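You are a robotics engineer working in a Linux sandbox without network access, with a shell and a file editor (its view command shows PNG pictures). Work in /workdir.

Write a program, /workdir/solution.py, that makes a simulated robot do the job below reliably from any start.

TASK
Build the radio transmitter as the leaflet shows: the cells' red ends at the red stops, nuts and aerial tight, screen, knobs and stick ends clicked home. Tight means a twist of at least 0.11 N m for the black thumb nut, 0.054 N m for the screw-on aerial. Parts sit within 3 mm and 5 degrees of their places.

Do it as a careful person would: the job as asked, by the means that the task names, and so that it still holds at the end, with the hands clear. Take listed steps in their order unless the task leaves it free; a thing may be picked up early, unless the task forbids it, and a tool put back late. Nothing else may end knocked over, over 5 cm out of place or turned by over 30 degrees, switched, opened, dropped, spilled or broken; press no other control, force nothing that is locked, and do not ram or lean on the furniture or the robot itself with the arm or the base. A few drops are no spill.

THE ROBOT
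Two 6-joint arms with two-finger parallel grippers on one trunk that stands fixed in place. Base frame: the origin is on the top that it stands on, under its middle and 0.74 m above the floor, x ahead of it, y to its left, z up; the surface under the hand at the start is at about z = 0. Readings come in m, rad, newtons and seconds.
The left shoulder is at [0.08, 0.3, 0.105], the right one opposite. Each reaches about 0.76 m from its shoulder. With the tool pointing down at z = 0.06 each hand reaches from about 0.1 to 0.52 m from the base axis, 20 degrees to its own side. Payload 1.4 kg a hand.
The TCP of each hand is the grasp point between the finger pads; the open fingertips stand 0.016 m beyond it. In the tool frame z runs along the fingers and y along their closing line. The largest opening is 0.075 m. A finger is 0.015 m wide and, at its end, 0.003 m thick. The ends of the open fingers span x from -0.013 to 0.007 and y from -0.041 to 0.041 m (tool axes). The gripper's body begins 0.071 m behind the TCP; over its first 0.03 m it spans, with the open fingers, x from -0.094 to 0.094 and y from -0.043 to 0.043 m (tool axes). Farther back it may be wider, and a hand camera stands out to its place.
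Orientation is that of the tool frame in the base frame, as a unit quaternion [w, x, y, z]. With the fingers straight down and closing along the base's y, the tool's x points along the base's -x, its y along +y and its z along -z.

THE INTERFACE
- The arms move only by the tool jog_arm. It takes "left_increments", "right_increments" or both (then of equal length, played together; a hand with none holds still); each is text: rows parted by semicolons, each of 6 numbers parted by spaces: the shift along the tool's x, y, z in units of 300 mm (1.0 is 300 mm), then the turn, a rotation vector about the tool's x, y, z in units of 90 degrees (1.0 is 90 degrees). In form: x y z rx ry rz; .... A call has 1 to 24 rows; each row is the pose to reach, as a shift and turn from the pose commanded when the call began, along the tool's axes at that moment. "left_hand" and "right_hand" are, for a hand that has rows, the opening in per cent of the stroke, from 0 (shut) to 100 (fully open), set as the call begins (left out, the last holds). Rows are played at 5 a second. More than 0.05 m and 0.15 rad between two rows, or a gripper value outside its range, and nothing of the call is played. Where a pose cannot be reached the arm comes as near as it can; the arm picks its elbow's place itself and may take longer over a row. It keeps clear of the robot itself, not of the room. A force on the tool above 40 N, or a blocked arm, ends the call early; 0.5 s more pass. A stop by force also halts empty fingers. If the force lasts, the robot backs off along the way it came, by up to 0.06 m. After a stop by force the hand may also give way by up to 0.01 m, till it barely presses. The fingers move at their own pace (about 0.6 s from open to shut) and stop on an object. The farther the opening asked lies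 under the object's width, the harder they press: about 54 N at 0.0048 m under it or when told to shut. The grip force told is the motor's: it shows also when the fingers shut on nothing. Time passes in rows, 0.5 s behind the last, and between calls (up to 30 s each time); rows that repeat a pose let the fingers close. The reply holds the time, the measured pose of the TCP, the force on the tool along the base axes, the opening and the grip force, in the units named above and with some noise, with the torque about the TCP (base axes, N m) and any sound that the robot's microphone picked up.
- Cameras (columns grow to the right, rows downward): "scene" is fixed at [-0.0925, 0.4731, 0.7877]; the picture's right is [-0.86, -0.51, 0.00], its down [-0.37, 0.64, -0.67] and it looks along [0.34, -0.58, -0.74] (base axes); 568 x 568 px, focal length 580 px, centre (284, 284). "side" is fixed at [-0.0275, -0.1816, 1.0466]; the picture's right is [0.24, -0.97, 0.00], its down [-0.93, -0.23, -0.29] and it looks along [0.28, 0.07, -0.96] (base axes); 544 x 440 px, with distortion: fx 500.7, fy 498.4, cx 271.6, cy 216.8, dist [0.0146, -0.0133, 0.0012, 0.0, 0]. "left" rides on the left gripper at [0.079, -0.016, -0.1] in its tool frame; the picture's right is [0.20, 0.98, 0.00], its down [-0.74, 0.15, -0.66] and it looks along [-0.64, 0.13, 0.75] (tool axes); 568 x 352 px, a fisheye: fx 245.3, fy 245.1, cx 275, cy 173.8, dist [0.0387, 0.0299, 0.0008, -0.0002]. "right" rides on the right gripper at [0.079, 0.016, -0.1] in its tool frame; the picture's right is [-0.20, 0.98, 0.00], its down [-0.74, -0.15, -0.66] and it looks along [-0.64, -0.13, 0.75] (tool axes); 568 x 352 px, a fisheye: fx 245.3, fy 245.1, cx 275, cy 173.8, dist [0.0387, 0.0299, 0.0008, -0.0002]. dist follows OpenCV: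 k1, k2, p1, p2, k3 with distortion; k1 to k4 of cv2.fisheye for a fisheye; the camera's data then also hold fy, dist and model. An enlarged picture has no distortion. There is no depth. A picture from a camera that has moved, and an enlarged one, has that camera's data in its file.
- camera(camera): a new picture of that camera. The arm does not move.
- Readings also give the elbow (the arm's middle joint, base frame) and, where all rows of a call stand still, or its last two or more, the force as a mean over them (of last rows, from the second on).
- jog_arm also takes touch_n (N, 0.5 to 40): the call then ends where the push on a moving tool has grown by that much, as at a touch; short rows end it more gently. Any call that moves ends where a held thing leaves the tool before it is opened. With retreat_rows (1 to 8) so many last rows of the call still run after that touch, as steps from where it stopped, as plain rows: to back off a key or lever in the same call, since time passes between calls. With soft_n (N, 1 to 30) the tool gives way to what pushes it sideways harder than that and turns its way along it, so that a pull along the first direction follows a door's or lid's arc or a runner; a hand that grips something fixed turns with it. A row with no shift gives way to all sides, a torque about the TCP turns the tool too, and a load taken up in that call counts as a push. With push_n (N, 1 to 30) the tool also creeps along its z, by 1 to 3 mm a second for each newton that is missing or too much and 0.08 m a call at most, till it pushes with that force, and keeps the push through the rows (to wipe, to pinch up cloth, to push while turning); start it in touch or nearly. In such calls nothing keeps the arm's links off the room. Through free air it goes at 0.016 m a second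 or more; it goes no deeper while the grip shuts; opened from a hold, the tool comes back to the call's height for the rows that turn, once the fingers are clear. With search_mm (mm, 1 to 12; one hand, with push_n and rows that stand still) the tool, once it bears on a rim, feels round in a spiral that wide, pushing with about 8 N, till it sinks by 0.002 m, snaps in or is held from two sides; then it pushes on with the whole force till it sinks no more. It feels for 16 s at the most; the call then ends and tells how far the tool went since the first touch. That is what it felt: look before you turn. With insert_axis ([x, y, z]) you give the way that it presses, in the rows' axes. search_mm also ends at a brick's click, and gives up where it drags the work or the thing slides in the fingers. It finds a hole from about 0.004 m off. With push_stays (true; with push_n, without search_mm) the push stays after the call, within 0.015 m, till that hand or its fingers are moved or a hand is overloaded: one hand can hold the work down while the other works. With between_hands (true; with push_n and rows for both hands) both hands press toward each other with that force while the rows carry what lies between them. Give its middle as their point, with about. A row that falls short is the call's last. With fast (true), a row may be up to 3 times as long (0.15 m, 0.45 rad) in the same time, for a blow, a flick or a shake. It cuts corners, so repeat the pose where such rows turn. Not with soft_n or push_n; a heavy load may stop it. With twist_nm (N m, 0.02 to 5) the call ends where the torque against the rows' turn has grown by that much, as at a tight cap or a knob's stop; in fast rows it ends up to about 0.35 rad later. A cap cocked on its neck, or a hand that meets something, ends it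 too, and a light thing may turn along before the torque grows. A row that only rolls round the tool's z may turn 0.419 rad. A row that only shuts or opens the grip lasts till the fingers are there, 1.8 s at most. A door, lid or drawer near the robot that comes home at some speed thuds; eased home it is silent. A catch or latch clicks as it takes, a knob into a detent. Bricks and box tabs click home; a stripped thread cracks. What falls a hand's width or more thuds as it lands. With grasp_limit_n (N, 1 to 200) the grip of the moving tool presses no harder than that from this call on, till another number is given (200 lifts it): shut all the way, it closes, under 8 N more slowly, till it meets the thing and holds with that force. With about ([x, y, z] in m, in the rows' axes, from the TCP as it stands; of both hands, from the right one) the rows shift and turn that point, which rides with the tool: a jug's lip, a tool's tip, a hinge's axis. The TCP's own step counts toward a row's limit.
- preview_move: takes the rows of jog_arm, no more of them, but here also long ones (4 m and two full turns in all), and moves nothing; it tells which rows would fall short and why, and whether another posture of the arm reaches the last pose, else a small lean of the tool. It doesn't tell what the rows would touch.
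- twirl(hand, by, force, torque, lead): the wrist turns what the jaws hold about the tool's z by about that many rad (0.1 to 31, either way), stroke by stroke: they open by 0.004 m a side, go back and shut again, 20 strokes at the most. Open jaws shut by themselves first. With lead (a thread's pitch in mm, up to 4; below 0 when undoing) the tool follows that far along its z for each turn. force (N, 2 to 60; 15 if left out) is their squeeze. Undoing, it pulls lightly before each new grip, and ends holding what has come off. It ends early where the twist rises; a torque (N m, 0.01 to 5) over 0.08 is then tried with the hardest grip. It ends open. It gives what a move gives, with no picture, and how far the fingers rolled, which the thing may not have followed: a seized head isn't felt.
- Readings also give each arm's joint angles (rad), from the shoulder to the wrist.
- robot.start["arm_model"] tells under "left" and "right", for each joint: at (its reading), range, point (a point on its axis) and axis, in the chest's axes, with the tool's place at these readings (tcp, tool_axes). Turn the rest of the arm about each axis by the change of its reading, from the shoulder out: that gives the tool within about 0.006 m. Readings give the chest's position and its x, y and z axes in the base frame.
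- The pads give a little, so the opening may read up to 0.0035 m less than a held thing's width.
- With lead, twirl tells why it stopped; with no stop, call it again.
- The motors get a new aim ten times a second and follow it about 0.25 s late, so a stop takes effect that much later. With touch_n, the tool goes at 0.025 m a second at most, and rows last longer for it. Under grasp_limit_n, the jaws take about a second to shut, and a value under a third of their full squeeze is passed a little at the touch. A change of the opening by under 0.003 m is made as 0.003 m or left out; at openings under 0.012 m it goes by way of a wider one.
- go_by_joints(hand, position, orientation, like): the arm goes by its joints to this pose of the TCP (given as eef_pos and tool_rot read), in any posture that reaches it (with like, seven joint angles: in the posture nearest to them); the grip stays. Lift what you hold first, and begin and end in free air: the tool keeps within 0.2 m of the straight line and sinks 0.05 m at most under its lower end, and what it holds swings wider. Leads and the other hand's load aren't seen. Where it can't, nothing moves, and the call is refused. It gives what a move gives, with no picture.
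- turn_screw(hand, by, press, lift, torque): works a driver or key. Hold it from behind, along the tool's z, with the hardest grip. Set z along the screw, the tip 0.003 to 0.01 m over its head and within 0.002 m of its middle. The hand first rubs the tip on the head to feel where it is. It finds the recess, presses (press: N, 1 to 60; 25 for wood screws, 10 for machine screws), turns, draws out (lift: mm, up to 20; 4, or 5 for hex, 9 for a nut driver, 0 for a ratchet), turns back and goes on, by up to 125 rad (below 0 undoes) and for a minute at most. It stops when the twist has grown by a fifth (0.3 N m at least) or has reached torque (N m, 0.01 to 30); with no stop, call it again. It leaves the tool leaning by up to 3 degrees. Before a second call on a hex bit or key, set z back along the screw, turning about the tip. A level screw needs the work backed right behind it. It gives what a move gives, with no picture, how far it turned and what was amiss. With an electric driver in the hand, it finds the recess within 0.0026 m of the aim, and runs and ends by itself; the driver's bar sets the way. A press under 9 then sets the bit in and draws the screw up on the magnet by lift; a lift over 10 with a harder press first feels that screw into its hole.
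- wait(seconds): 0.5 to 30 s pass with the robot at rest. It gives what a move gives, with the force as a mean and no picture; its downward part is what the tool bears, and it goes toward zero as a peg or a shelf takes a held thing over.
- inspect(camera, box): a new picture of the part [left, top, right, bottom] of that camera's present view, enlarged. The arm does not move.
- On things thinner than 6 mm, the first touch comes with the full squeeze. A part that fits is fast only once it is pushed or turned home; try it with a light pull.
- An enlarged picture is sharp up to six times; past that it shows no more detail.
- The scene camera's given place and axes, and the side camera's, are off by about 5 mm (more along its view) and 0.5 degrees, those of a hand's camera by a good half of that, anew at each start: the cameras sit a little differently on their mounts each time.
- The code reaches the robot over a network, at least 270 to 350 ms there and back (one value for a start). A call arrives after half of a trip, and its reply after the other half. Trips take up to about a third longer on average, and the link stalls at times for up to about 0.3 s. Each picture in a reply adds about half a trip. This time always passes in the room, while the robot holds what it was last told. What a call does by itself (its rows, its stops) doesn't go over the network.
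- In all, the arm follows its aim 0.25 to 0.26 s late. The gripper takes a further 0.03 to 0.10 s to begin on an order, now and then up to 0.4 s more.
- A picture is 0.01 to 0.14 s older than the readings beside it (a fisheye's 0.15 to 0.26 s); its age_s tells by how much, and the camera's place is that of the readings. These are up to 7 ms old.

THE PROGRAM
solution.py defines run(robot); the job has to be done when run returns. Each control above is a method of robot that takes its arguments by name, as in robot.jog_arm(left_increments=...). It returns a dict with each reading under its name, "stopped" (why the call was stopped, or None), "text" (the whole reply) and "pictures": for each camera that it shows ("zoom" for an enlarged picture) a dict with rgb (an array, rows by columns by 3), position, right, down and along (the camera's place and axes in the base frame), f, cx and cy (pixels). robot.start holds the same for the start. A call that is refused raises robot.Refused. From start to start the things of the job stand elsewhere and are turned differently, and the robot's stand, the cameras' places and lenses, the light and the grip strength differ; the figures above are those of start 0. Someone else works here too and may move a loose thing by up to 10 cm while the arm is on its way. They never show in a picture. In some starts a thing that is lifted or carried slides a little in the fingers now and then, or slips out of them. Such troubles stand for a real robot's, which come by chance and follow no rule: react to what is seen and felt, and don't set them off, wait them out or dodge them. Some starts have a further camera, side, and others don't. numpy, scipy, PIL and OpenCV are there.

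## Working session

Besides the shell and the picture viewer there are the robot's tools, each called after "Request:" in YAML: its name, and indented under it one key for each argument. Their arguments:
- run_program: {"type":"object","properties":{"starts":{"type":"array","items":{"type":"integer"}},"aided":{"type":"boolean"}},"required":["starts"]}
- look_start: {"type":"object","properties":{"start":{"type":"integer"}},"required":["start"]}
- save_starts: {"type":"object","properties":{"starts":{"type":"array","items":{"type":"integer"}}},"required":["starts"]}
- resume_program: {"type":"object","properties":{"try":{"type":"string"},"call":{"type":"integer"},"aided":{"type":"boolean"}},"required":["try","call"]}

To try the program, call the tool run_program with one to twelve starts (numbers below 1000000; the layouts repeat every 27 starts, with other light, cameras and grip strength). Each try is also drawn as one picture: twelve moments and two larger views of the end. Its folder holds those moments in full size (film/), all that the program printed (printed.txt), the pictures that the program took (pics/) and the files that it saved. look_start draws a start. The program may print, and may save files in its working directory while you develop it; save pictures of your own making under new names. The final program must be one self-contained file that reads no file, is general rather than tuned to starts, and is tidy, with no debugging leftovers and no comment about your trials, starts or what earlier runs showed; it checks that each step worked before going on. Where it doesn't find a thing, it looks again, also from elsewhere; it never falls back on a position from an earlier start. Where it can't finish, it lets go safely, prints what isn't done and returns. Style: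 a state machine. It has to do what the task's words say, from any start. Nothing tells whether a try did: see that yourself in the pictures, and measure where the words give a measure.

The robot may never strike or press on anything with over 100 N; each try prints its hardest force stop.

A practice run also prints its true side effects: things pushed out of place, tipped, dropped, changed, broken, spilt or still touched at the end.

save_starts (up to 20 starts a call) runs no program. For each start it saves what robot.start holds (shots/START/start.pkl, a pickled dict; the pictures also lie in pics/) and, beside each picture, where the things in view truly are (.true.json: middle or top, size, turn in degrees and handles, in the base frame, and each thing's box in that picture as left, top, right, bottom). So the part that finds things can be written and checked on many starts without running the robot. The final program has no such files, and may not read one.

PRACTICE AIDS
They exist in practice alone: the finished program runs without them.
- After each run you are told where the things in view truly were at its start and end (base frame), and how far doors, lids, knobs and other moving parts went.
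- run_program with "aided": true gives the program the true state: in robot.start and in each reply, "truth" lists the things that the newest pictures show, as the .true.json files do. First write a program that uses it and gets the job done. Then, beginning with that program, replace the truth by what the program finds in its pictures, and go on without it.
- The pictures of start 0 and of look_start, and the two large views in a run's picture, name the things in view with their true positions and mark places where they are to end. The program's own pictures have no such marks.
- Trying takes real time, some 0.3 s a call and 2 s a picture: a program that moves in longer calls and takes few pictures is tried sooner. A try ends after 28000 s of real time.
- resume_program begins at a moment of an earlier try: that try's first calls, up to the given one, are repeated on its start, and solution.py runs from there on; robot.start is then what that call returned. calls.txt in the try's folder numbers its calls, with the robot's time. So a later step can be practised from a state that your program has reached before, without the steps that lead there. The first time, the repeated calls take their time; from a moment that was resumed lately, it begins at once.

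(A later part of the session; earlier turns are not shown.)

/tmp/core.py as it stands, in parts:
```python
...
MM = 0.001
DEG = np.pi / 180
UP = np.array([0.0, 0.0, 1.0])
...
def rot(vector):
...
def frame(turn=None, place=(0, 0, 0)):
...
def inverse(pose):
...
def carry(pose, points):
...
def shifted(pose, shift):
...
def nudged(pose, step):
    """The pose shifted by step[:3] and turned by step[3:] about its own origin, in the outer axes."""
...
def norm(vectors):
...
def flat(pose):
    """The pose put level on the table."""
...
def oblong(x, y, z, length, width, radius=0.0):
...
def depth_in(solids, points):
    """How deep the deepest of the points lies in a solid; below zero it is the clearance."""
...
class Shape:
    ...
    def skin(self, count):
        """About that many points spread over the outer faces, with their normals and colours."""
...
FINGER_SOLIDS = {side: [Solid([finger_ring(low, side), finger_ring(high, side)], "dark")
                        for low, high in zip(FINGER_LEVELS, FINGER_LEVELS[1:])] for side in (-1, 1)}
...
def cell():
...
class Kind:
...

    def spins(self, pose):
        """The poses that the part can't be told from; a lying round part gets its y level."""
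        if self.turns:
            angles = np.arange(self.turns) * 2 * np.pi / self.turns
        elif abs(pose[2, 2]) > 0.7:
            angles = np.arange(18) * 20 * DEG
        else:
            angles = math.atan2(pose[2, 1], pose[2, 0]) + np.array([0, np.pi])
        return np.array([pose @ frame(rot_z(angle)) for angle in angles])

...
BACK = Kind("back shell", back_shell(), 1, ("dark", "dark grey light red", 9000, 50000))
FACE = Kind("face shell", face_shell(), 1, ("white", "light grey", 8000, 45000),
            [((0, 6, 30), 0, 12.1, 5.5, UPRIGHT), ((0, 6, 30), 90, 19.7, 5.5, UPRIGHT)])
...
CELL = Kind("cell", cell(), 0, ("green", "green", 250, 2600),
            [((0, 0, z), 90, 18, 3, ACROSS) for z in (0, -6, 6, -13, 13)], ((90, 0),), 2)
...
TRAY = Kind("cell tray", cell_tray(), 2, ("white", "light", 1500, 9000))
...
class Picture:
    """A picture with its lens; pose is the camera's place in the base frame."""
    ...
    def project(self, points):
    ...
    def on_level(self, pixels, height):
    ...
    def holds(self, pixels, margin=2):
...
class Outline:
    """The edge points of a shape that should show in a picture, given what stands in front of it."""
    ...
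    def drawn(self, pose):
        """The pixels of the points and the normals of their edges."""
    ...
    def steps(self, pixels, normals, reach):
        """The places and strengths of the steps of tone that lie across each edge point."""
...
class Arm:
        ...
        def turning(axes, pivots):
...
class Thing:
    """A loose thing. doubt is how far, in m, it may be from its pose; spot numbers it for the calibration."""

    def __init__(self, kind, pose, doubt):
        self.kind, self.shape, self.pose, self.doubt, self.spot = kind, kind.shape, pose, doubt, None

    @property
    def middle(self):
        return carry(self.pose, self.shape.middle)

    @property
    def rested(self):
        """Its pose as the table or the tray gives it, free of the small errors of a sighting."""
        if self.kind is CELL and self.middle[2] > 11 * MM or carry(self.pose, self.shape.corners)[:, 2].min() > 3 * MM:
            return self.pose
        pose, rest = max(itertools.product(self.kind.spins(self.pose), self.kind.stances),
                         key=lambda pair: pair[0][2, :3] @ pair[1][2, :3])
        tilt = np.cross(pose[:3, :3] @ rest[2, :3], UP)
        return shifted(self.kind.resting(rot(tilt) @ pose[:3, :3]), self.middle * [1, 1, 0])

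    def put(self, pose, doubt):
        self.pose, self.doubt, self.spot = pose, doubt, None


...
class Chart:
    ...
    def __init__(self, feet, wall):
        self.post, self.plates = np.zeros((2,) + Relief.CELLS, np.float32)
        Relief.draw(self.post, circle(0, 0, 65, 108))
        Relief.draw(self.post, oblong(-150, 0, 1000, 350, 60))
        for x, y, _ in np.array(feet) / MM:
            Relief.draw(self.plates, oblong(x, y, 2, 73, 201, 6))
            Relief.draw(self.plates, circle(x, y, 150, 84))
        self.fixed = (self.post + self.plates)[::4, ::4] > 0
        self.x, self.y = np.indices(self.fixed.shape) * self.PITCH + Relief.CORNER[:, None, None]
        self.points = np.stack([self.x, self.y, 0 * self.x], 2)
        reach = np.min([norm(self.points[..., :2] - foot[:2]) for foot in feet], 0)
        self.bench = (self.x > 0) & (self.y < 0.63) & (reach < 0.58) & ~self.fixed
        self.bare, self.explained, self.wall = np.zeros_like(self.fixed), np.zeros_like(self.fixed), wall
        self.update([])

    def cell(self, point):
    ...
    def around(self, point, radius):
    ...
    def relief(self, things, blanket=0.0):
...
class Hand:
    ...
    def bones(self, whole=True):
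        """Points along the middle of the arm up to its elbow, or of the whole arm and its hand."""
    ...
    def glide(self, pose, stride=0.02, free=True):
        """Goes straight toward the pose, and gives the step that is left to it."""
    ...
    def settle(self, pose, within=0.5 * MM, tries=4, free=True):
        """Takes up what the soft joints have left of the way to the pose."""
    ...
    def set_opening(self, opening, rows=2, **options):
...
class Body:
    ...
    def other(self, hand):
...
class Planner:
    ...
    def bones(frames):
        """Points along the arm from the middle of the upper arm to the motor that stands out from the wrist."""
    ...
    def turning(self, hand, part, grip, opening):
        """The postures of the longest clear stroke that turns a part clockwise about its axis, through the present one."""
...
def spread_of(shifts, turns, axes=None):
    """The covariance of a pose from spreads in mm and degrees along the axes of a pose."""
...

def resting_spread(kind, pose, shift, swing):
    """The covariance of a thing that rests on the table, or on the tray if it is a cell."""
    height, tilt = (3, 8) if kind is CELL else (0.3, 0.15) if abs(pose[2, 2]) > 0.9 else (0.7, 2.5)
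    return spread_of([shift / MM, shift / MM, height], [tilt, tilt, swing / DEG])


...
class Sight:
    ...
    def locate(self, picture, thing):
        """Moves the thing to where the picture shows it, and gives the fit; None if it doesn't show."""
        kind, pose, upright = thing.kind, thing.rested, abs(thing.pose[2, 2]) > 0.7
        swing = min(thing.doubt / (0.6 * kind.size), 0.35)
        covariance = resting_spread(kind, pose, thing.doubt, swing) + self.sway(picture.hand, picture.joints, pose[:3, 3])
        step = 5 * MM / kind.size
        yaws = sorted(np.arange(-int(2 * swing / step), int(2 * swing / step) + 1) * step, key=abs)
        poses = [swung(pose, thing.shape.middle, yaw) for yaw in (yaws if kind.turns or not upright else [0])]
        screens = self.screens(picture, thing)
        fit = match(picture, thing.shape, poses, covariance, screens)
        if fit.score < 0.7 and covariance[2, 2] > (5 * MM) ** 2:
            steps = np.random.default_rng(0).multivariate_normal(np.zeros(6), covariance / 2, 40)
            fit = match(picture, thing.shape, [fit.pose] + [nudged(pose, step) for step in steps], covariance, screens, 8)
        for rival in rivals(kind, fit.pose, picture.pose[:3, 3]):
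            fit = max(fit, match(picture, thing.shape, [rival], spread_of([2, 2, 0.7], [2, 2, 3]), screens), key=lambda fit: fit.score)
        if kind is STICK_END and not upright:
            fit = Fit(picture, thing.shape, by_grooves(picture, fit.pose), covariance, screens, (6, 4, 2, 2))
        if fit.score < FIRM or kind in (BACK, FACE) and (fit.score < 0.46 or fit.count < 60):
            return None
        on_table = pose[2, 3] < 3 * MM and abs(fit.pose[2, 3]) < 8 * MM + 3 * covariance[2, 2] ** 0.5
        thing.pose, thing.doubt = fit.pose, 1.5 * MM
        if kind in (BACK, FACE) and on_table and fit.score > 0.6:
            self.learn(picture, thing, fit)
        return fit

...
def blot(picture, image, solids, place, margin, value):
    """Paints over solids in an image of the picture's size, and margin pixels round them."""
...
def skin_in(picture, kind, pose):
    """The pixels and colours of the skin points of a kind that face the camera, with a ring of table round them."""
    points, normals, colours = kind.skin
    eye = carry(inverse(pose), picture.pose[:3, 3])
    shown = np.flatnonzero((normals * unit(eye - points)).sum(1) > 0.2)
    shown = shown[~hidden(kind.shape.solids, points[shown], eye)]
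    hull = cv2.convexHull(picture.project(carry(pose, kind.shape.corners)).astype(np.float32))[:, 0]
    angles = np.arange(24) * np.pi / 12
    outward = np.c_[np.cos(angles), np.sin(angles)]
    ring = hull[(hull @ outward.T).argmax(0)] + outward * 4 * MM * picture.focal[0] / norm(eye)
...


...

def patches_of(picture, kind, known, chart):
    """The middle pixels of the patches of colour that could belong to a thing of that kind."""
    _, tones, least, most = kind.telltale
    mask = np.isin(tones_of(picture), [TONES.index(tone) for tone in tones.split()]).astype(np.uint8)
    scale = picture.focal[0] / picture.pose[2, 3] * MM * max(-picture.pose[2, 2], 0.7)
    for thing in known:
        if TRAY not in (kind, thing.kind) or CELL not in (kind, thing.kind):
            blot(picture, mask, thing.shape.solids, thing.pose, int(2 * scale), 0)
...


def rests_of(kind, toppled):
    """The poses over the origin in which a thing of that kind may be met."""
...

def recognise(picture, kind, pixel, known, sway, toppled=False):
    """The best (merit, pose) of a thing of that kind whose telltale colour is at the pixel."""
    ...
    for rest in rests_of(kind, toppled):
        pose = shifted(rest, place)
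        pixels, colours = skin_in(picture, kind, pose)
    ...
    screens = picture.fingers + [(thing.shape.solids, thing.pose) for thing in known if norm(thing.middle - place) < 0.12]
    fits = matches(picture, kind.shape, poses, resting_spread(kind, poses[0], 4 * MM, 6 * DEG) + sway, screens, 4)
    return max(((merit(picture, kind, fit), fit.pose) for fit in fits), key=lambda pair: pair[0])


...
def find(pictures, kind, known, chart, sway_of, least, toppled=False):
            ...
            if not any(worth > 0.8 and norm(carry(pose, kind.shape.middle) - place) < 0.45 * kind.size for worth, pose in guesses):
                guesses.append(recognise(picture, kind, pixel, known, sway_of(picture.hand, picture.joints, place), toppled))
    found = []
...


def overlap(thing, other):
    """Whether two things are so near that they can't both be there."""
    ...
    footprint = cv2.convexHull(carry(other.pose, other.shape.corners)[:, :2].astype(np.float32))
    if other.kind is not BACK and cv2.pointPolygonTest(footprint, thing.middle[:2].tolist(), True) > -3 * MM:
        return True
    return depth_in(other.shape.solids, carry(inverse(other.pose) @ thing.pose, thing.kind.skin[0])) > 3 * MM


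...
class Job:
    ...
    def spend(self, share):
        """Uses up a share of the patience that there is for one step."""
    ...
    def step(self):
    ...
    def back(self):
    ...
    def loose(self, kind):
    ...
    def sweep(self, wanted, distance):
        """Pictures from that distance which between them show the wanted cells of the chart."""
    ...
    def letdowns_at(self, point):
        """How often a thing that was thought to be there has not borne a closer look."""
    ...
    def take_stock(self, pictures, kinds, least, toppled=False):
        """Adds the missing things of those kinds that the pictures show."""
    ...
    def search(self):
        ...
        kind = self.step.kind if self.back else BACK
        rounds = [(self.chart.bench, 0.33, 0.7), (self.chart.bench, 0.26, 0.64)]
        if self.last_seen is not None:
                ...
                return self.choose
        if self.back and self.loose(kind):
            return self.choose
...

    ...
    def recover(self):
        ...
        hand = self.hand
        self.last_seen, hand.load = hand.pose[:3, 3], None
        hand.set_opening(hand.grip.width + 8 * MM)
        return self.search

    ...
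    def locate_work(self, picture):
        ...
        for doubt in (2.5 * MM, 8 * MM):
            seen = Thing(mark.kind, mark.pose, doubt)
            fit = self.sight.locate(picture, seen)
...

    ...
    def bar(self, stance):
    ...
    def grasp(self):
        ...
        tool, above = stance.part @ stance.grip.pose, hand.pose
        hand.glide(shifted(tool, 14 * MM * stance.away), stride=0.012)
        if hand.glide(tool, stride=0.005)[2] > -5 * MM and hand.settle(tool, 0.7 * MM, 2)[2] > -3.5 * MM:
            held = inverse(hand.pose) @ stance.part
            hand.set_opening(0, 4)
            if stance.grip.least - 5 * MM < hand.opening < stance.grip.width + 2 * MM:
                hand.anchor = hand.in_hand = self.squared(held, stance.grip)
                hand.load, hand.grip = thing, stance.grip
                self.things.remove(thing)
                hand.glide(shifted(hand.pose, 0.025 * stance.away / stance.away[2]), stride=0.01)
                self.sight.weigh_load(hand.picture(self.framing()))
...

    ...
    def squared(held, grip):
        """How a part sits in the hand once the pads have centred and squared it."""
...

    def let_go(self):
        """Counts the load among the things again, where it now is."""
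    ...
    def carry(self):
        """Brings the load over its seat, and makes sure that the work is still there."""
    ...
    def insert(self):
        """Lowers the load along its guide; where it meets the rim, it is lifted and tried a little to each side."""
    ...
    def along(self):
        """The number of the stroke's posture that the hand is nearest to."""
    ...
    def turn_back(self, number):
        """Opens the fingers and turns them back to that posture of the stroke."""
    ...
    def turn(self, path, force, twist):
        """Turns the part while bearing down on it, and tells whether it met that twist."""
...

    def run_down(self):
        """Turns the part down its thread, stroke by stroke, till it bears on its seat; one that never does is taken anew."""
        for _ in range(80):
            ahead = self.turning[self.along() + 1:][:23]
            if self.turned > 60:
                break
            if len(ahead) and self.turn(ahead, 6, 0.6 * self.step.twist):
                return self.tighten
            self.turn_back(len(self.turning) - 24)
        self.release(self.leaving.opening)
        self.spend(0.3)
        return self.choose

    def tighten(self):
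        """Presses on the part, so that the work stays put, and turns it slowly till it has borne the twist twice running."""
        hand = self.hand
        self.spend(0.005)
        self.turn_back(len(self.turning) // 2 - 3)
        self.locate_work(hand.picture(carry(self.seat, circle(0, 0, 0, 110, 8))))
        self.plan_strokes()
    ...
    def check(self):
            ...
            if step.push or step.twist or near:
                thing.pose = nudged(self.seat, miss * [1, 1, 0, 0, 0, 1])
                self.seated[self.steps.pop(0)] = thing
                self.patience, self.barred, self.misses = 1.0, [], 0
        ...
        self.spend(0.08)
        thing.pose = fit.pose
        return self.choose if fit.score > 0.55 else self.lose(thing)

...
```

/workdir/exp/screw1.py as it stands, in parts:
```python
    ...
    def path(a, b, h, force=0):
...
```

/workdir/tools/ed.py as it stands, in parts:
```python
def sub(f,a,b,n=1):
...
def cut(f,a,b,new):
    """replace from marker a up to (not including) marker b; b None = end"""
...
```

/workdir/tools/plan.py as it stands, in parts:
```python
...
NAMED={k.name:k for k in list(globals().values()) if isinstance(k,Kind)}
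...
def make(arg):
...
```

```bash
cd /workdir; cp -r src /tmp/src_025; PYTHONPATH=tools python - <<'E'
from ed import *
# things that lie on others
sub('f_world.py','''    """A loose thing. doubt is how far, in m, it may be from its pose; spot numbers it for the calibration."""

    def __init__(self, kind, pose, doubt):
        self.kind, self.shape, self.pose, self.doubt, self.spot = kind, kind.shape, pose, doubt, None
''','''    """A loose thing. doubt is how far, in m, it may be from its pose; spot numbers it for the calibration.

    It is askew if it lies on or against other things.
    """

    def __init__(self, kind, pose, doubt, askew=False):
        self.kind, self.shape = kind, kind.shape
        self.put(pose, doubt, askew)
''')
sub('f_world.py',"if self.kind is CELL and self.middle[2] > 11 * MM or carry(self.pose, self.shape.corners)[:, 2].min() > 3 * MM:",
 "if self.askew or self.kind is CELL and self.middle[2] > 11 * MM or self.kind.lowest(self.pose) > 3 * MM:")
sub('f_world.py','''    def put(self, pose, doubt):
        self.pose, self.doubt, self.spot = pose, doubt, None''','''    def put(self, pose, doubt, askew=False):
        self.pose, self.doubt, self.askew, self.spot = pose, doubt, askew, None''')
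sub('f_world.py',"oblong(x, y, 2, 73, 201, 6)","oblong(x, y, 64, 73, 201, 6)")
sub('c_parts.py','''    def spins(self, pose):''','''    def lowest(self, pose):
        return carry(pose, self.shape.corners)[:, 2].min()

    def spins(self, pose):''')
sub('i_look.py','''def resting_spread(kind, pose, shift, swing):
    """The covariance of a thing that rests on the table, or on the tray if it is a cell."""
    height, tilt = (3, 8) if kind is CELL else''','''def resting_spread(kind, pose, shift, swing, askew):
    """The covariance of a thing that rests on the table, or askew, or on the tray if it is a cell."""
    height, tilt = (3, 8) if askew or kind is CELL else''')
sub('i_look.py',"covariance = resting_spread(kind, pose, thing.doubt, swing) +","covariance = resting_spread(kind, pose, thing.doubt, swing, thing.askew) +")
sub('j_find.py','''    """The pixels and colours of the skin points of a kind that face the camera, with a ring of table round them."""''',
 '''    """The pixels and colours of the skin points of a kind that face the camera, with a ring of table round them if it is low."""''')
sub('j_find.py',"angles = np.arange(24) * np.pi / 12\n    outward","angles = np.arange(24 * (kind.lowest(pose) < 8 * MM)) * np.pi / 12\n    outward")
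sub('j_find.py','''def patches_of(picture, kind, known, chart):
    """The middle pixels of the patches of colour that could belong to a thing of that kind."""
    _, tones, least, most = kind.telltale''','''def patches_of(picture, kind, known, chart, askew=False):
    """The middle pixels of the patches of colour that could belong to a thing of that kind."""
    colour, tones, least, most = kind.telltale''')
sub('j_find.py','''        if TRAY not in (kind, thing.kind) or CELL not in (kind, thing.kind):''','''        if askew:
            blot(picture, mask, [solid for solid in thing.shape.solids if solid.colour == colour], thing.pose, int(scale), 0)
        elif TRAY not in (kind, thing.kind) or CELL not in (kind, thing.kind):''')
cut('j_find.py','def recognise(','        pose = shifted(rest, place)','''def recognise(picture, kind, pixel, rests, known, sway, askew=False):
    """The best (merit, pose) of a thing of that kind, in about one of those poses, whose telltale colour is at the pixel."""
    place, guesses = picture.on_level(pixel, 0.03 if askew else 0.01) * [1, 1, 0], []
    reach = int(((12 if askew else 4) * MM + 0.1 * kind.size) * picture.focal[0] / norm(place - picture.pose[:3, 3]))
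    for rest in rests:
''')
sub('j_find.py',"resting_spread(kind, poses[0], 4 * MM, 6 * DEG) + sway, screens, 4)","resting_spread(kind, poses[0], 4 * MM, 6 * DEG, askew) + sway, screens, 8 if askew else 4)")
sub('j_find.py',"guesses.append(recognise(picture, kind, pixel, known, sway_of(picture.hand, picture.joints, place), toppled))",
 "sway = sway_of(picture.hand, picture.joints, place)\n                guesses.append(recognise(picture, kind, pixel, rests_of(kind, toppled), known, sway))")
sub('j_find.py','''def overlap(thing, other):''','''def find_fallen(pictures, kind, known, chart, sway_of, point):
    """The surest (merit, thing) of a kind that has fallen near a point onto known things."""
    heights, chance, rests = chart.relief(known).exact[::4, ::4], np.random.default_rng(0), list(rests_of(kind, True))
    found = [(0.0, None)]
    for picture in pictures:
        for pixel in [picture.project(point * [1, 1, 0] + 0.03 * UP), *patches_of(picture, kind, known, chart, True)]:
            place = picture.on_level(pixel, 0.03)
            under = np.minimum(heights[chart.around(place, kind.size / 2)], 0.045)
            if picture.holds(pixel) and norm((place - point)[:2]) < 0.12 and under.any():
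                levels = np.linspace(*np.percentile(under, (25, 85)), 400 // len(rests))
                tumbled = [frame(rot(chance.normal(0, 0.16, 3)), level * UP) @ rest for level in levels for rest in rests]
                worth, pose = recognise(picture, kind, pixel, tumbled, known, sway_of(picture.hand, picture.joints, place), True)
                thing = Thing(kind, pose, 5 * MM, True)
                if worth and not any(overlap(thing, other) for other in known):
                    found.append((worth, thing))
    return max(found, key=lambda pair: pair[0])


def overlap(thing, other):''')
sub('j_find.py','''    if other.kind is not BACK and cv2.pointPolygonTest(footprint, thing.middle[:2].tolist(), True) > -3 * MM:
        return True
    return depth_in(other.shape.solids, carry(inverse(other.pose) @ thing.pose, thing.kind.skin[0])) > 3 * MM''',
'''    if other.kind is not BACK and not thing.askew and cv2.pointPolygonTest(footprint, thing.middle[:2].tolist(), True) > -3 * MM:
        return True
    return depth_in(other.shape.solids, carry(inverse(other.pose) @ thing.pose, thing.kind.skin[0])) > (6 if thing.askew else 3) * MM''')
# job
cut('m_job.py','        rounds = [(self.chart.bench, 0.33, 0.7)','        if self.back and self.loose(kind):','''        rounds = [(None, 0.33, 0.7), (None, 0.26, 0.64)]
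        if self.last_seen is not None:
            rounds[:0] = [(0.06, 0.28, 0.72), (0.14, 0.28, 0.68)]
        missing = self.missing(kind)
        for radius, distance, least in rounds:
            pictures = self.sweep(self.chart.around(self.last_seen, radius) if radius else self.chart.bench, distance)
            self.take_stock(pictures, [kind], least, True)
            if radius and self.back and self.missing(kind) == missing:
                worth, thing = find_fallen(pictures, kind, self.things, self.chart, self.sight.sway, self.last_seen)
                if thing and worth - 0.08 * self.letdowns_at(thing.middle) > least:
                    self.things.append(thing)
            if self.missing(kind) < missing:
                return self.choose
''')
sub('m_job.py','''        self.last_seen, hand.load = hand.pose[:3, 3], None
''','''        self.last_seen, hand.load = carry(hand.pose @ hand.in_hand, self.thing.shape.middle), None
''')
sub('m_job.py',"seen = Thing(mark.kind, mark.pose, doubt)","seen = Thing(mark.kind, flat(self.back.pose) @ inverse(self.back.pose) @ mark.pose, doubt)")
sub('m_job.py','''        hand.glide(shifted(tool, 14 * MM * stance.away), stride=0.012)
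        if hand.glide(tool, stride=0.005)[2] > -5 * MM and hand.settle(tool, 0.7 * MM, 2)[2] > -3.5 * MM:
''','''        if hand.glide(shifted(tool, 14 * MM * stance.away), stride=0.01)[2] < -10 * MM:
            hand.glide(above)
            return self.bar(stance)
        if hand.glide(tool, stride=0.005)[2] > -5 * MM and hand.settle(tool, 0.7 * MM, 2)[2] > -3.5 * MM:
''')
sub('m_job.py','''                hand.anchor = hand.in_hand = self.squared(held, stance.grip)
                hand.load, hand.grip = thing, stance.grip
                self.things.remove(thing)
''','''                hand.anchor = hand.in_hand = self.squared(held, stance.grip)
                hand.grip = stance.grip
                self.take_up()
''')
sub('m_job.py','''    def let_go(self):''','''    def take_up(self):
        """Counts the part as the hand's load."""
        self.things.remove(self.thing)
        self.hand.load = self.thing

    def let_go(self):''')
cut('m_job.py','    def run_down(self):','    def tighten(self):','''    def run_down(self):
        """Turns the part down its thread, stroke by stroke, till it bears on its seat; one that never does is set on anew."""
        hand, shut = self.hand, self.hand.grip.width
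        for _ in range(90):
            ahead = self.turning[self.along() + 1:][:23]
            if self.turned > 66 or shut < hand.grip.width - 6 * MM:
                break
            if len(ahead):
                if self.turn(ahead, 6, 0.6 * self.step.twist):
                    return self.tighten
                shut = hand.opening
            self.turn_back(len(self.turning) - 24)
        self.spend(0.15)
        hand.glide(shifted(hand.pose, (self.step.rise - 3 * MM) * UP), stride=0.004)
        self.take_up()
        hand.set_opening(0, 4)
        return self.retry

''')
cut('m_job.py',"                thing.pose = nudged(self.seat, miss * [1, 1, 0, 0, 0, 1])","                self.seated[self.steps.pop(0)]",
'''                urged = shifted(self.seat, self.back.pose[:3, 1] * step.bias / 4)
                thing.pose = urged if step.kind is FACE else nudged(self.seat, miss * [1, 1, 0, 0, 0, 1])
''')
sub('m_job.py',"        thing.pose = fit.pose\n        return self.choose if fit.score","        thing.put(fit.pose, 4 * MM, True)\n        return self.choose if fit.score")
E
cat src/[a-y]_*.py > /tmp/core.py; cat > tools/fallen.py <<'E'
"""fallen.py checkpoint kind x y n... : find_fallen on saved pictures"""
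import sys,glob;sys.path.insert(0,'/workdir/tools')
from plan import *
import core
def load(j,run,n):
    d=pickle.load(open(f'{run}/fits/{int(n):03d}.pkl','rb'))
    p=Picture(d['data']);h=j.body.hands[d['hand']=='right'];p.pose=d['pose'];p.hand=h;p.joints=d['joints'];p.tool=d['tool'];p.cast=np.ones(3,np.float32);p.play=d['play']
    p.fingers=[(s,p.tool@frame(None,[0,side*d['opening']/2,0])) for side,s in FINGER_SOLIDS.items()];h.joints=d['joints'];p.bones=h.bones(False);p.truth=d['truth'];return p
if __name__=='__main__':
    ck=sys.argv[1];run=ck.split('/ck/')[0];kind=NAMED[sys.argv[2]];pt=np.array([float(sys.argv[3]),float(sys.argv[4]),0.05])
    j=make(ck);j.things.remove(min(j.loose(kind),key=lambda t:norm(t.middle-pt)));ims=[]
    old=core.recognise
    def rec(*a):
        r=old(*a);print('   seed',a[2].round(),'%.2f'%r[0],None if r[1] is None else carry(r[1],kind.shape.middle)*1e3);return r
    core.recognise=rec
    for n in sys.argv[5:]:
        p=load(j,run,n);t0=time.time();w,t=find_fallen([p],kind,j.things,j.chart,lambda *a:spread_of([1]*3,[.2]*3),pt)
        print(n,'%.2f %.1fs'%(w,time.time()-t0),t and t.middle*1e3,t and t.pose[:3,2]);im=p.rgb.copy()
        if t:
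            for u,v in np.clip(np.rint(Outline(p,t.shape,t.pose,[]).drawn(t.pose)[0]),0,p.size-1).astype(int): im[v,u]=(255,0,255)
        ims.append(im[...,::-1])
    cv2.imwrite('/workdir/view/m.jpg',np.hstack(ims[:3]))
E
export OMP_NUM_THREADS=1 OPENBLAS_NUM_THREADS=1; python tools/fallen.py runs/025_start209/ck/0488.pkl 'face shell' 0.365 -0.135 114 115 116 117;  python tools/fallen.py runs/025_start215/ck/1640.pkl 'aerial' 0.15 0.13 233 234 235 236
```

```text
   seed [371. 296.] 0.53 [ 365.17 -138.36   40.75]
   seed [281. 283.] 0.82 [ 366.94 -136.77   38.01]
114 0.00 1.2s None None
   seed [361. 371.] 0.79 [ 366.03 -136.63   38.37]
   seed [278. 356.] 0.51 [ 360.2  -135.36   34.69]
115 0.00 1.2s None None
   seed [385. 506.] 0.50 [ 367.54 -134.59   34.96]
   seed [320. 439.] 0.45 [ 369.28 -129.31   14.13]
116 0.00 1.2s None None
   seed [ 37. 379.] 0.55 [ 368.66 -135.96   40.96]
   seed [158. 352.] 0.27 [ 386.68 -148.71   33.  ]
117 0.00 1.1s None None
   seed [350. 324.] 0.32 [172.74 121.52  49.55]
   seed [432. 395.] 0.83 [179.15 161.82  44.47]
233 0.83 1.1s [179.15 161.82  44.47] [ 0.97 -0.22 -0.08]
   seed [396. 378.] 0.38 [173.06 156.44  55.6 ]
   seed [380. 385.] 0.40 [169.38 163.72  52.17]
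   seed [398. 482.] 0.90 [179.37 161.01  45.76]
234 0.90 1.4s [179.37 161.01  45.76] [ 0.97 -0.22 -0.07]
   seed [347. 390.] 0.36 [163.56 154.58  51.62]
   seed [329. 395.] 0.37 [164.91 152.38  54.52]
   seed [335. 487.] 0.87 [179.52 159.91  46.58]
235 0.87 1.4s [179.52 159.91  46.58] [ 0.97 -0.2  -0.11]
   seed [205. 493.] 0.36 [189.02 122.65  59.37]
   seed [190. 503.] 0.47 [184.1  118.22  68.58]
   seed [258. 559.] 0.54 [174.91 143.8   51.93]
236 0.54 1.3s [174.91 143.8   51.93] [ 0.43 -0.88  0.21]
```

View /workdir/view/m.jpg

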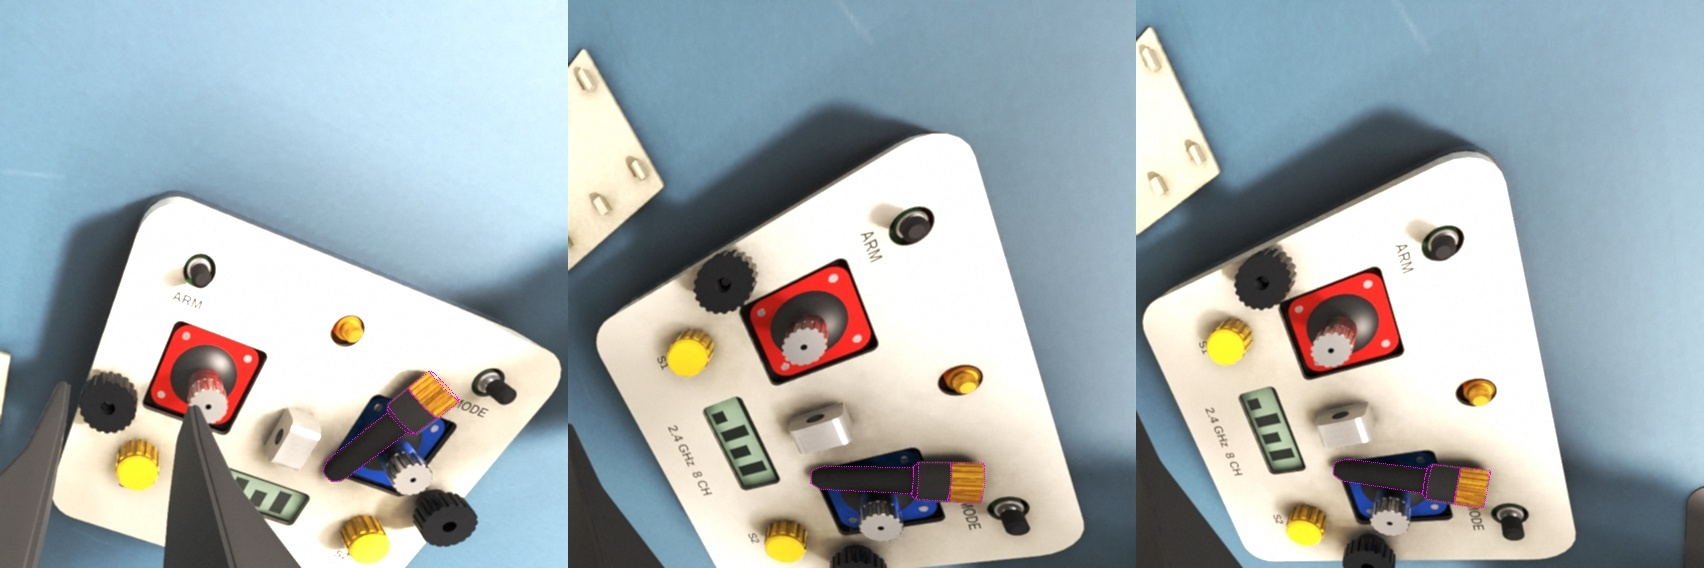

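```bash
cd /workdir && ls src && wc -l src/*.py && cat src/j_find.py
```

```text
__pycache__
a_head.py
b_shapes.py
c_parts.py
d_vision.py
e_arm.py
f_world.py
g_hand.py
h_plan.py
i_look.py
j_find.py
m_job.py
z_dev.py
    96 src/a_head.py
   165 src/b_shapes.py
   275 src/c_parts.py
   161 src/d_vision.py
   210 src/e_arm.py
   127 src/f_world.py
   198 src/g_hand.py
   215 src/h_plan.py
   224 src/i_look.py
   215 src/j_find.py
   653 src/m_job.py
   169 src/z_dev.py
  2708 total


# ---------------------------------------------------------------- finding things by their colours and edges

TONES = ("robot", "table", "red", "orange", "yellow", "green", "blue", "dark", "grey", "light")
PASSES_FOR = {
    "table": {"table": 1, "dark": 0.3, "grey": 0.4, "blue": 0.3},
    "red": {"red": 1, "orange": 0.3, "light": 0.3, "dark": 0.2},
    "orange": {"orange": 1, "red": 0.6, "yellow": 0.6},
    "yellow": {"yellow": 1, "orange": 0.6},
    "gold": {"yellow": 1, "orange": 1, "dark": 0.4, "grey": 0.4, "light": 0.5},
    "green": {"green": 1, "dark": 0.3, "light": 0.2, "grey": 0.2},
    "blue": {"blue": 1, "table": 0.6, "light": 0.5, "grey": 0.4},
    "dark": {"dark": 1, "grey": 0.7, "light": 0.2, "table": 0.15},
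    "silver": {"light": 1, "grey": 1, "dark": 0.6, "table": 0.3},
    "white": {"light": 1, "grey": 0.7, "dark": 0.15, "table": 0.1}}
WORTH = {colour: np.array([0.5] + [tones.get(tone, 0) for tone in TONES[1:]], np.float32) for colour, tones in PASSES_FOR.items()}


def robot_in(picture):
    """Where the fingers show in a picture, and where any part of the robot may."""
    fingers = np.zeros(picture.rgb.shape[:2], np.uint8)
    for solids, place in picture.fingers:
        blot(picture, fingers, solids, place, 3, 1)
    rays = picture.rays(np.stack(np.meshgrid(*(np.arange(2, size, 4) for size in picture.size)), 2))
    towards = picture.bones - picture.pose[:3, 3]
    arms = (rays @ towards.T > np.sqrt(np.maximum(norm(towards) ** 2 - 0.055 ** 2, 0))).any(2).astype(np.uint8)
    return cv2.erode(fingers, disc(8)) > 0, (fingers | cv2.resize(arms, tuple(picture.size), interpolation=cv2.INTER_NEAREST)) > 0


def tones_of(picture):
    """The number in TONES of each pixel."""
    if hasattr(picture, "labels"):
        return picture.labels
    fingers, robot = robot_in(picture)
    rgb = cv2.GaussianBlur(picture.rgb.astype(np.float32), (0, 0), 1.0) + 2
    if fingers.sum() > 300:
        grey = rgb[fingers].mean(0) / np.float32([1.05, 1.0, 0.96])
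        picture.cast[:] = np.clip(grey.mean() / grey, 0.85, 1.18) ** 0.7
    rgb *= picture.cast
    hue, saturation, value = np.moveaxis(cv2.cvtColor(rgb, cv2.COLOR_RGB2HSV), 2, 0)
    soft = cv2.GaussianBlur(picture.tones, (0, 0), 1.0)
    slope = np.sqrt(sum((cv2.Sobel(soft, cv2.CV_32F, *order, scale=1 / 8) ** 2).mean(2) for order in ((1, 0), (0, 1))))
    warmth = rgb[..., 0] / rgb[..., 2]
    bluish = (warmth < 0.8) & (hue > 180) & (hue < 230)
    smooth = np.where(warmth < 0.88, slope < 0.02, (slope < 0.012) & ((warmth < 1.06) | (value < 70))) & ~robot
    count, patches = cv2.connectedComponents(smooth.astype(np.uint8), connectivity=4)
    blue_patches = np.bincount(patches.ravel(), bluish.ravel(), count) > 0.3 * np.bincount(patches.ravel(), minlength=count)
    table = blue_patches[patches] & smooth | bluish & (warmth < 0.74) & (value > 50)
    around = cv2.blur((value * table).astype(np.float32), (61, 61)) + 0.02 * (np.median(value[table]) if table.any() else 120)
    brightness = value * (cv2.blur(table.astype(np.float32), (61, 61)) + 0.02) / around
    labels = np.select([brightness < 0.72, brightness < 1.15], [TONES.index("dark"), TONES.index("grey")], TONES.index("light"))
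    labels[table] = TONES.index("table")
    vivid = (saturation > 0.42) & (saturation * value > 24)
    for tone, low, high in (("red", 335, 361), ("red", 0, 12), ("orange", 12, 38), ("yellow", 38, 68), ("green", 68, 172)):
        labels[vivid & (hue >= low) & (hue < high)] = TONES.index(tone)
    labels[(saturation > 0.66) & (hue > 203) & (hue < 250) & (brightness > 0.8)] = TONES.index("blue")
    picture.labels = np.where(robot, 0, labels).astype(np.uint8)
    return picture.labels


def blot(picture, image, solids, place, margin, value):
    """Paints over solids in an image of the picture's size, and margin pixels round them."""
    for solid in solids:
        corners = carry(place, solid.corners)
        if (unit(corners - picture.pose[:3, 3]) @ picture.pose[:3, 2]).min() > 0.2:
            hull = cv2.convexHull(np.rint(picture.project(corners)).astype(np.int32))
            cv2.fillConvexPoly(image, hull, value)
            cv2.polylines(image, [hull], True, value, 2 * margin + 1)


def skin_in(picture, kind, pose):
    """The pixels and colours of the skin points of a kind that face the camera, with a ring of table round them if it is low."""
    points, normals, colours = kind.skin
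    eye = carry(inverse(pose), picture.pose[:3, 3])
    shown = np.flatnonzero((normals * unit(eye - points)).sum(1) > 0.2)
    shown = shown[~hidden(kind.shape.solids, points[shown], eye)]
    hull = cv2.convexHull(picture.project(carry(pose, kind.shape.corners)).astype(np.float32))[:, 0]
    angles = np.arange(24 * (kind.lowest(pose) < 8 * MM)) * np.pi / 12
    outward = np.c_[np.cos(angles), np.sin(angles)]
    ring = hull[(hull @ outward.T).argmax(0)] + outward * 4 * MM * picture.focal[0] / norm(eye)
    return np.vstack([picture.project(carry(pose, points[shown])), ring]), np.r_[colours[shown], ["table"] * len(ring)]


def likeness(picture, pixels, colours, reach=0):
    """How well the colours at the pixels agree with the expected ones, for each shift up to reach."""
    shifts = np.arange(-reach, reach + 1, max(reach // 7, 1))
    u, v = np.rint(pixels).astype(int).T
    labels = np.pad(tones_of(picture), 1)
    seen = labels[np.clip(v[:, None, None] + shifts[:, None] + 1, 0, len(labels) - 1),
                  np.clip(u[:, None, None] + shifts + 1, 0, labels.shape[1] - 1)]
    total, weights = 0, 0
    for colour in set(colours):
        own = colours == colour
        weight = own.sum() ** 0.5
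        total, weights = total + weight * WORTH[colour][seen[own]].mean(0), weights + weight
    return total / weights, shifts


def patches_of(picture, kind, known, chart, askew=False):
    """The middle pixels of the patches of colour that could belong to a thing of that kind."""
    colour, tones, least, most = kind.telltale
    mask = np.isin(tones_of(picture), [TONES.index(tone) for tone in tones.split()]).astype(np.uint8)
    scale = picture.focal[0] / picture.pose[2, 3] * MM * max(-picture.pose[2, 2], 0.7)
    for thing in known:
        if askew:
            blot(picture, mask, [solid for solid in thing.shape.solids if solid.colour == colour], thing.pose, int(scale), 0)
        elif TRAY not in (kind, thing.kind) or CELL not in (kind, thing.kind):
            blot(picture, mask, thing.shape.solids, thing.pose, int(2 * scale), 0)
        elif kind is TRAY:
            blot(picture, mask, thing.shape.solids, thing.pose, 0, 1)
    mask = cv2.morphologyEx(mask, cv2.MORPH_CLOSE, disc(max(scale * min(least ** 0.5 / 8, 4), 1)))
    mask = opened(mask, scale * min(least ** 0.5 / 6, 20)).astype(np.uint8)
    _, _, boxes, middles = cv2.connectedComponentsWithStats(mask)
    for box, middle in zip(boxes[1:], middles[1:]):
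        place = picture.on_level(middle, 0.01)
        pitch = norm(place - picture.pose[:3, 3]) / picture.focal[0]
        slant = max(unit(place - picture.pose[:3, 3]) @ picture.pose[:3, 2], 0.1) ** 1.5
        area = box[4] * (pitch / MM) ** 2
        if least < area < most / slant ** 2 and kind.size > 30 * pitch * slant and chart.open[chart.cell(place)]:
            yield middle


def rests_of(kind, toppled):
    """The poses over the origin in which a thing of that kind may be met."""
    for rest in kind.stances if toppled or kind in (STICK_END, AERIAL) else kind.stances[:1]:
        period = (kind.turns or 360) if abs(rest[2, 2]) > 0.7 else 1
        for yaw in np.arange(0, 360 / period, np.clip(0.9 / kind.size, 5, 20)):
            yield frame(rot_z(yaw * DEG), (2 * MM if kind is CELL else 0) * UP) @ rest


def recognise(picture, kind, pixel, rests, known, sway, askew=False):
    """The best (merit, pose) of a thing of that kind, in about one of those poses, whose telltale colour is at the pixel."""
    place, guesses = picture.on_level(pixel, 0.03 if askew else 0.01) * [1, 1, 0], []
    reach = int(((12 if askew else 4) * MM + 0.1 * kind.size) * picture.focal[0] / norm(place - picture.pose[:3, 3]))
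    for rest in rests:
        pose = shifted(rest, place)
        pixels, colours = skin_in(picture, kind, pose)
        telltale = pixels[colours == kind.telltale[0]]
        if len(telltale):
            move = pixel - telltale.mean(0)
            worth, shifts = likeness(picture, pixels + move, colours, reach)
            move = move + shifts[list(np.unravel_index(worth.argmax(), worth.shape))][::-1]
            middle = carry(pose, kind.shape.middle)
            guesses.append((worth.max(), shifted(pose, picture.on_level(picture.project(middle) + move, middle[2]) - middle)))
    guesses.sort(key=lambda guess: -guess[0])
    poses = [pose for worth, pose in guesses[:8 if kind.size > 0.2 else 18] if worth > max(0.55, guesses[0][0] - 0.12)]
    if not poses:
        return 0.0, None
    screens = picture.fingers + [(thing.shape.solids, thing.pose) for thing in known if norm(thing.middle - place) < 0.12]
    fits = matches(picture, kind.shape, poses, resting_spread(kind, poses[0], 4 * MM, 6 * DEG, askew) + sway, screens, 8 if askew else 4)
    return max(((merit(picture, kind, fit), fit.pose) for fit in fits), key=lambda pair: pair[0])


def merit(picture, kind, fit):
    """How sure it is, from 0 to 1, that a fit has met a thing of that kind."""
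    pixels, colours = skin_in(picture, kind, fit.pose)
    u, v = np.clip(np.rint(pixels), 0, picture.size - 1).astype(int).T
    shown = picture.holds(pixels) & (tones_of(picture)[v, u] > 0)
    if shown.sum() < 10:
        return 0.0
    colouring = likeness(picture, pixels[shown], colours[shown])[0].max()
    for colour in ("red", "blue", "green", "yellow"):
        own = shown & (colours == colour)
        if own.sum() >= 8:
            colouring *= min(0.1 + WORTH[colour][tones_of(picture)[v[own], u[own]]].mean() / 0.45, 1)
    return float(fit.score ** 0.6 * colouring ** 0.4 * min(shown.mean() / 0.7, 1) ** 0.5)


def find(pictures, kind, known, chart, sway_of, least, toppled=False):
    """The things of a kind that the pictures show besides the known ones, each with its merit, the surest first."""
    guesses = []
    for picture in pictures:
        for pixel in patches_of(picture, kind, known, chart):
            place = picture.on_level(pixel, 0.01)
            if not any(worth > 0.8 and norm(carry(pose, kind.shape.middle) - place) < 0.45 * kind.size for worth, pose in guesses):
                sway = sway_of(picture.hand, picture.joints, place)
                guesses.append(recognise(picture, kind, pixel, rests_of(kind, toppled), known, sway))
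    found = []
    for worth, pose in sorted(guesses, key=lambda guess: -guess[0]):
        if worth > least:
            thing = Thing(kind, pose, 4 * MM)
            if not any(overlap(thing, other) for other in known + [other for _, other in found]):
                found.append((worth, thing))
    return found


def find_fallen(pictures, kind, known, chart, sway_of, point):
    """The surest (merit, thing) of a kind that has fallen near a point onto known things."""
    heights, chance, rests = chart.relief(known).exact[::4, ::4], np.random.default_rng(0), list(rests_of(kind, True))
    found = [(0.0, None)]
    for picture in pictures:
        for pixel in [picture.project(point * [1, 1, 0] + 0.03 * UP), *patches_of(picture, kind, known, chart, True)]:
            place = picture.on_level(pixel, 0.03)
            under = np.minimum(heights[chart.around(place, kind.size / 2)], 0.045)
            if picture.holds(pixel) and norm((place - point)[:2]) < 0.12 and under.any():
                levels = np.linspace(*np.percentile(under, (25, 85)), 400 // len(rests))
                tumbled = [frame(rot(chance.normal(0, 0.16, 3)), level * UP) @ rest for level in levels for rest in rests]
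                worth, pose = recognise(picture, kind, pixel, tumbled, known, sway_of(picture.hand, picture.joints, place), True)
                thing = Thing(kind, pose, 5 * MM, True)
                if worth and not any(overlap(thing, other) for other in known):
                    found.append((worth, thing))
    return max(found, key=lambda pair: pair[0])


def overlap(thing, other):
    """Whether two things are so near that they can't both be there."""
    if TRAY in (thing.kind, other.kind) and thing.kind is not other.kind:
        return False
    if thing.kind is other.kind and norm(thing.middle - other.middle) < 0.012:
        return True
    footprint = cv2.convexHull(carry(other.pose, other.shape.corners)[:, :2].astype(np.float32))
    if other.kind is not BACK and not thing.askew and cv2.pointPolygonTest(footprint, thing.middle[:2].tolist(), True) > -3 * MM:
        return True
    return depth_in(other.shape.solids, carry(inverse(other.pose) @ thing.pose, thing.kind.skin[0])) > (6 if thing.askew else 3) * MM
```

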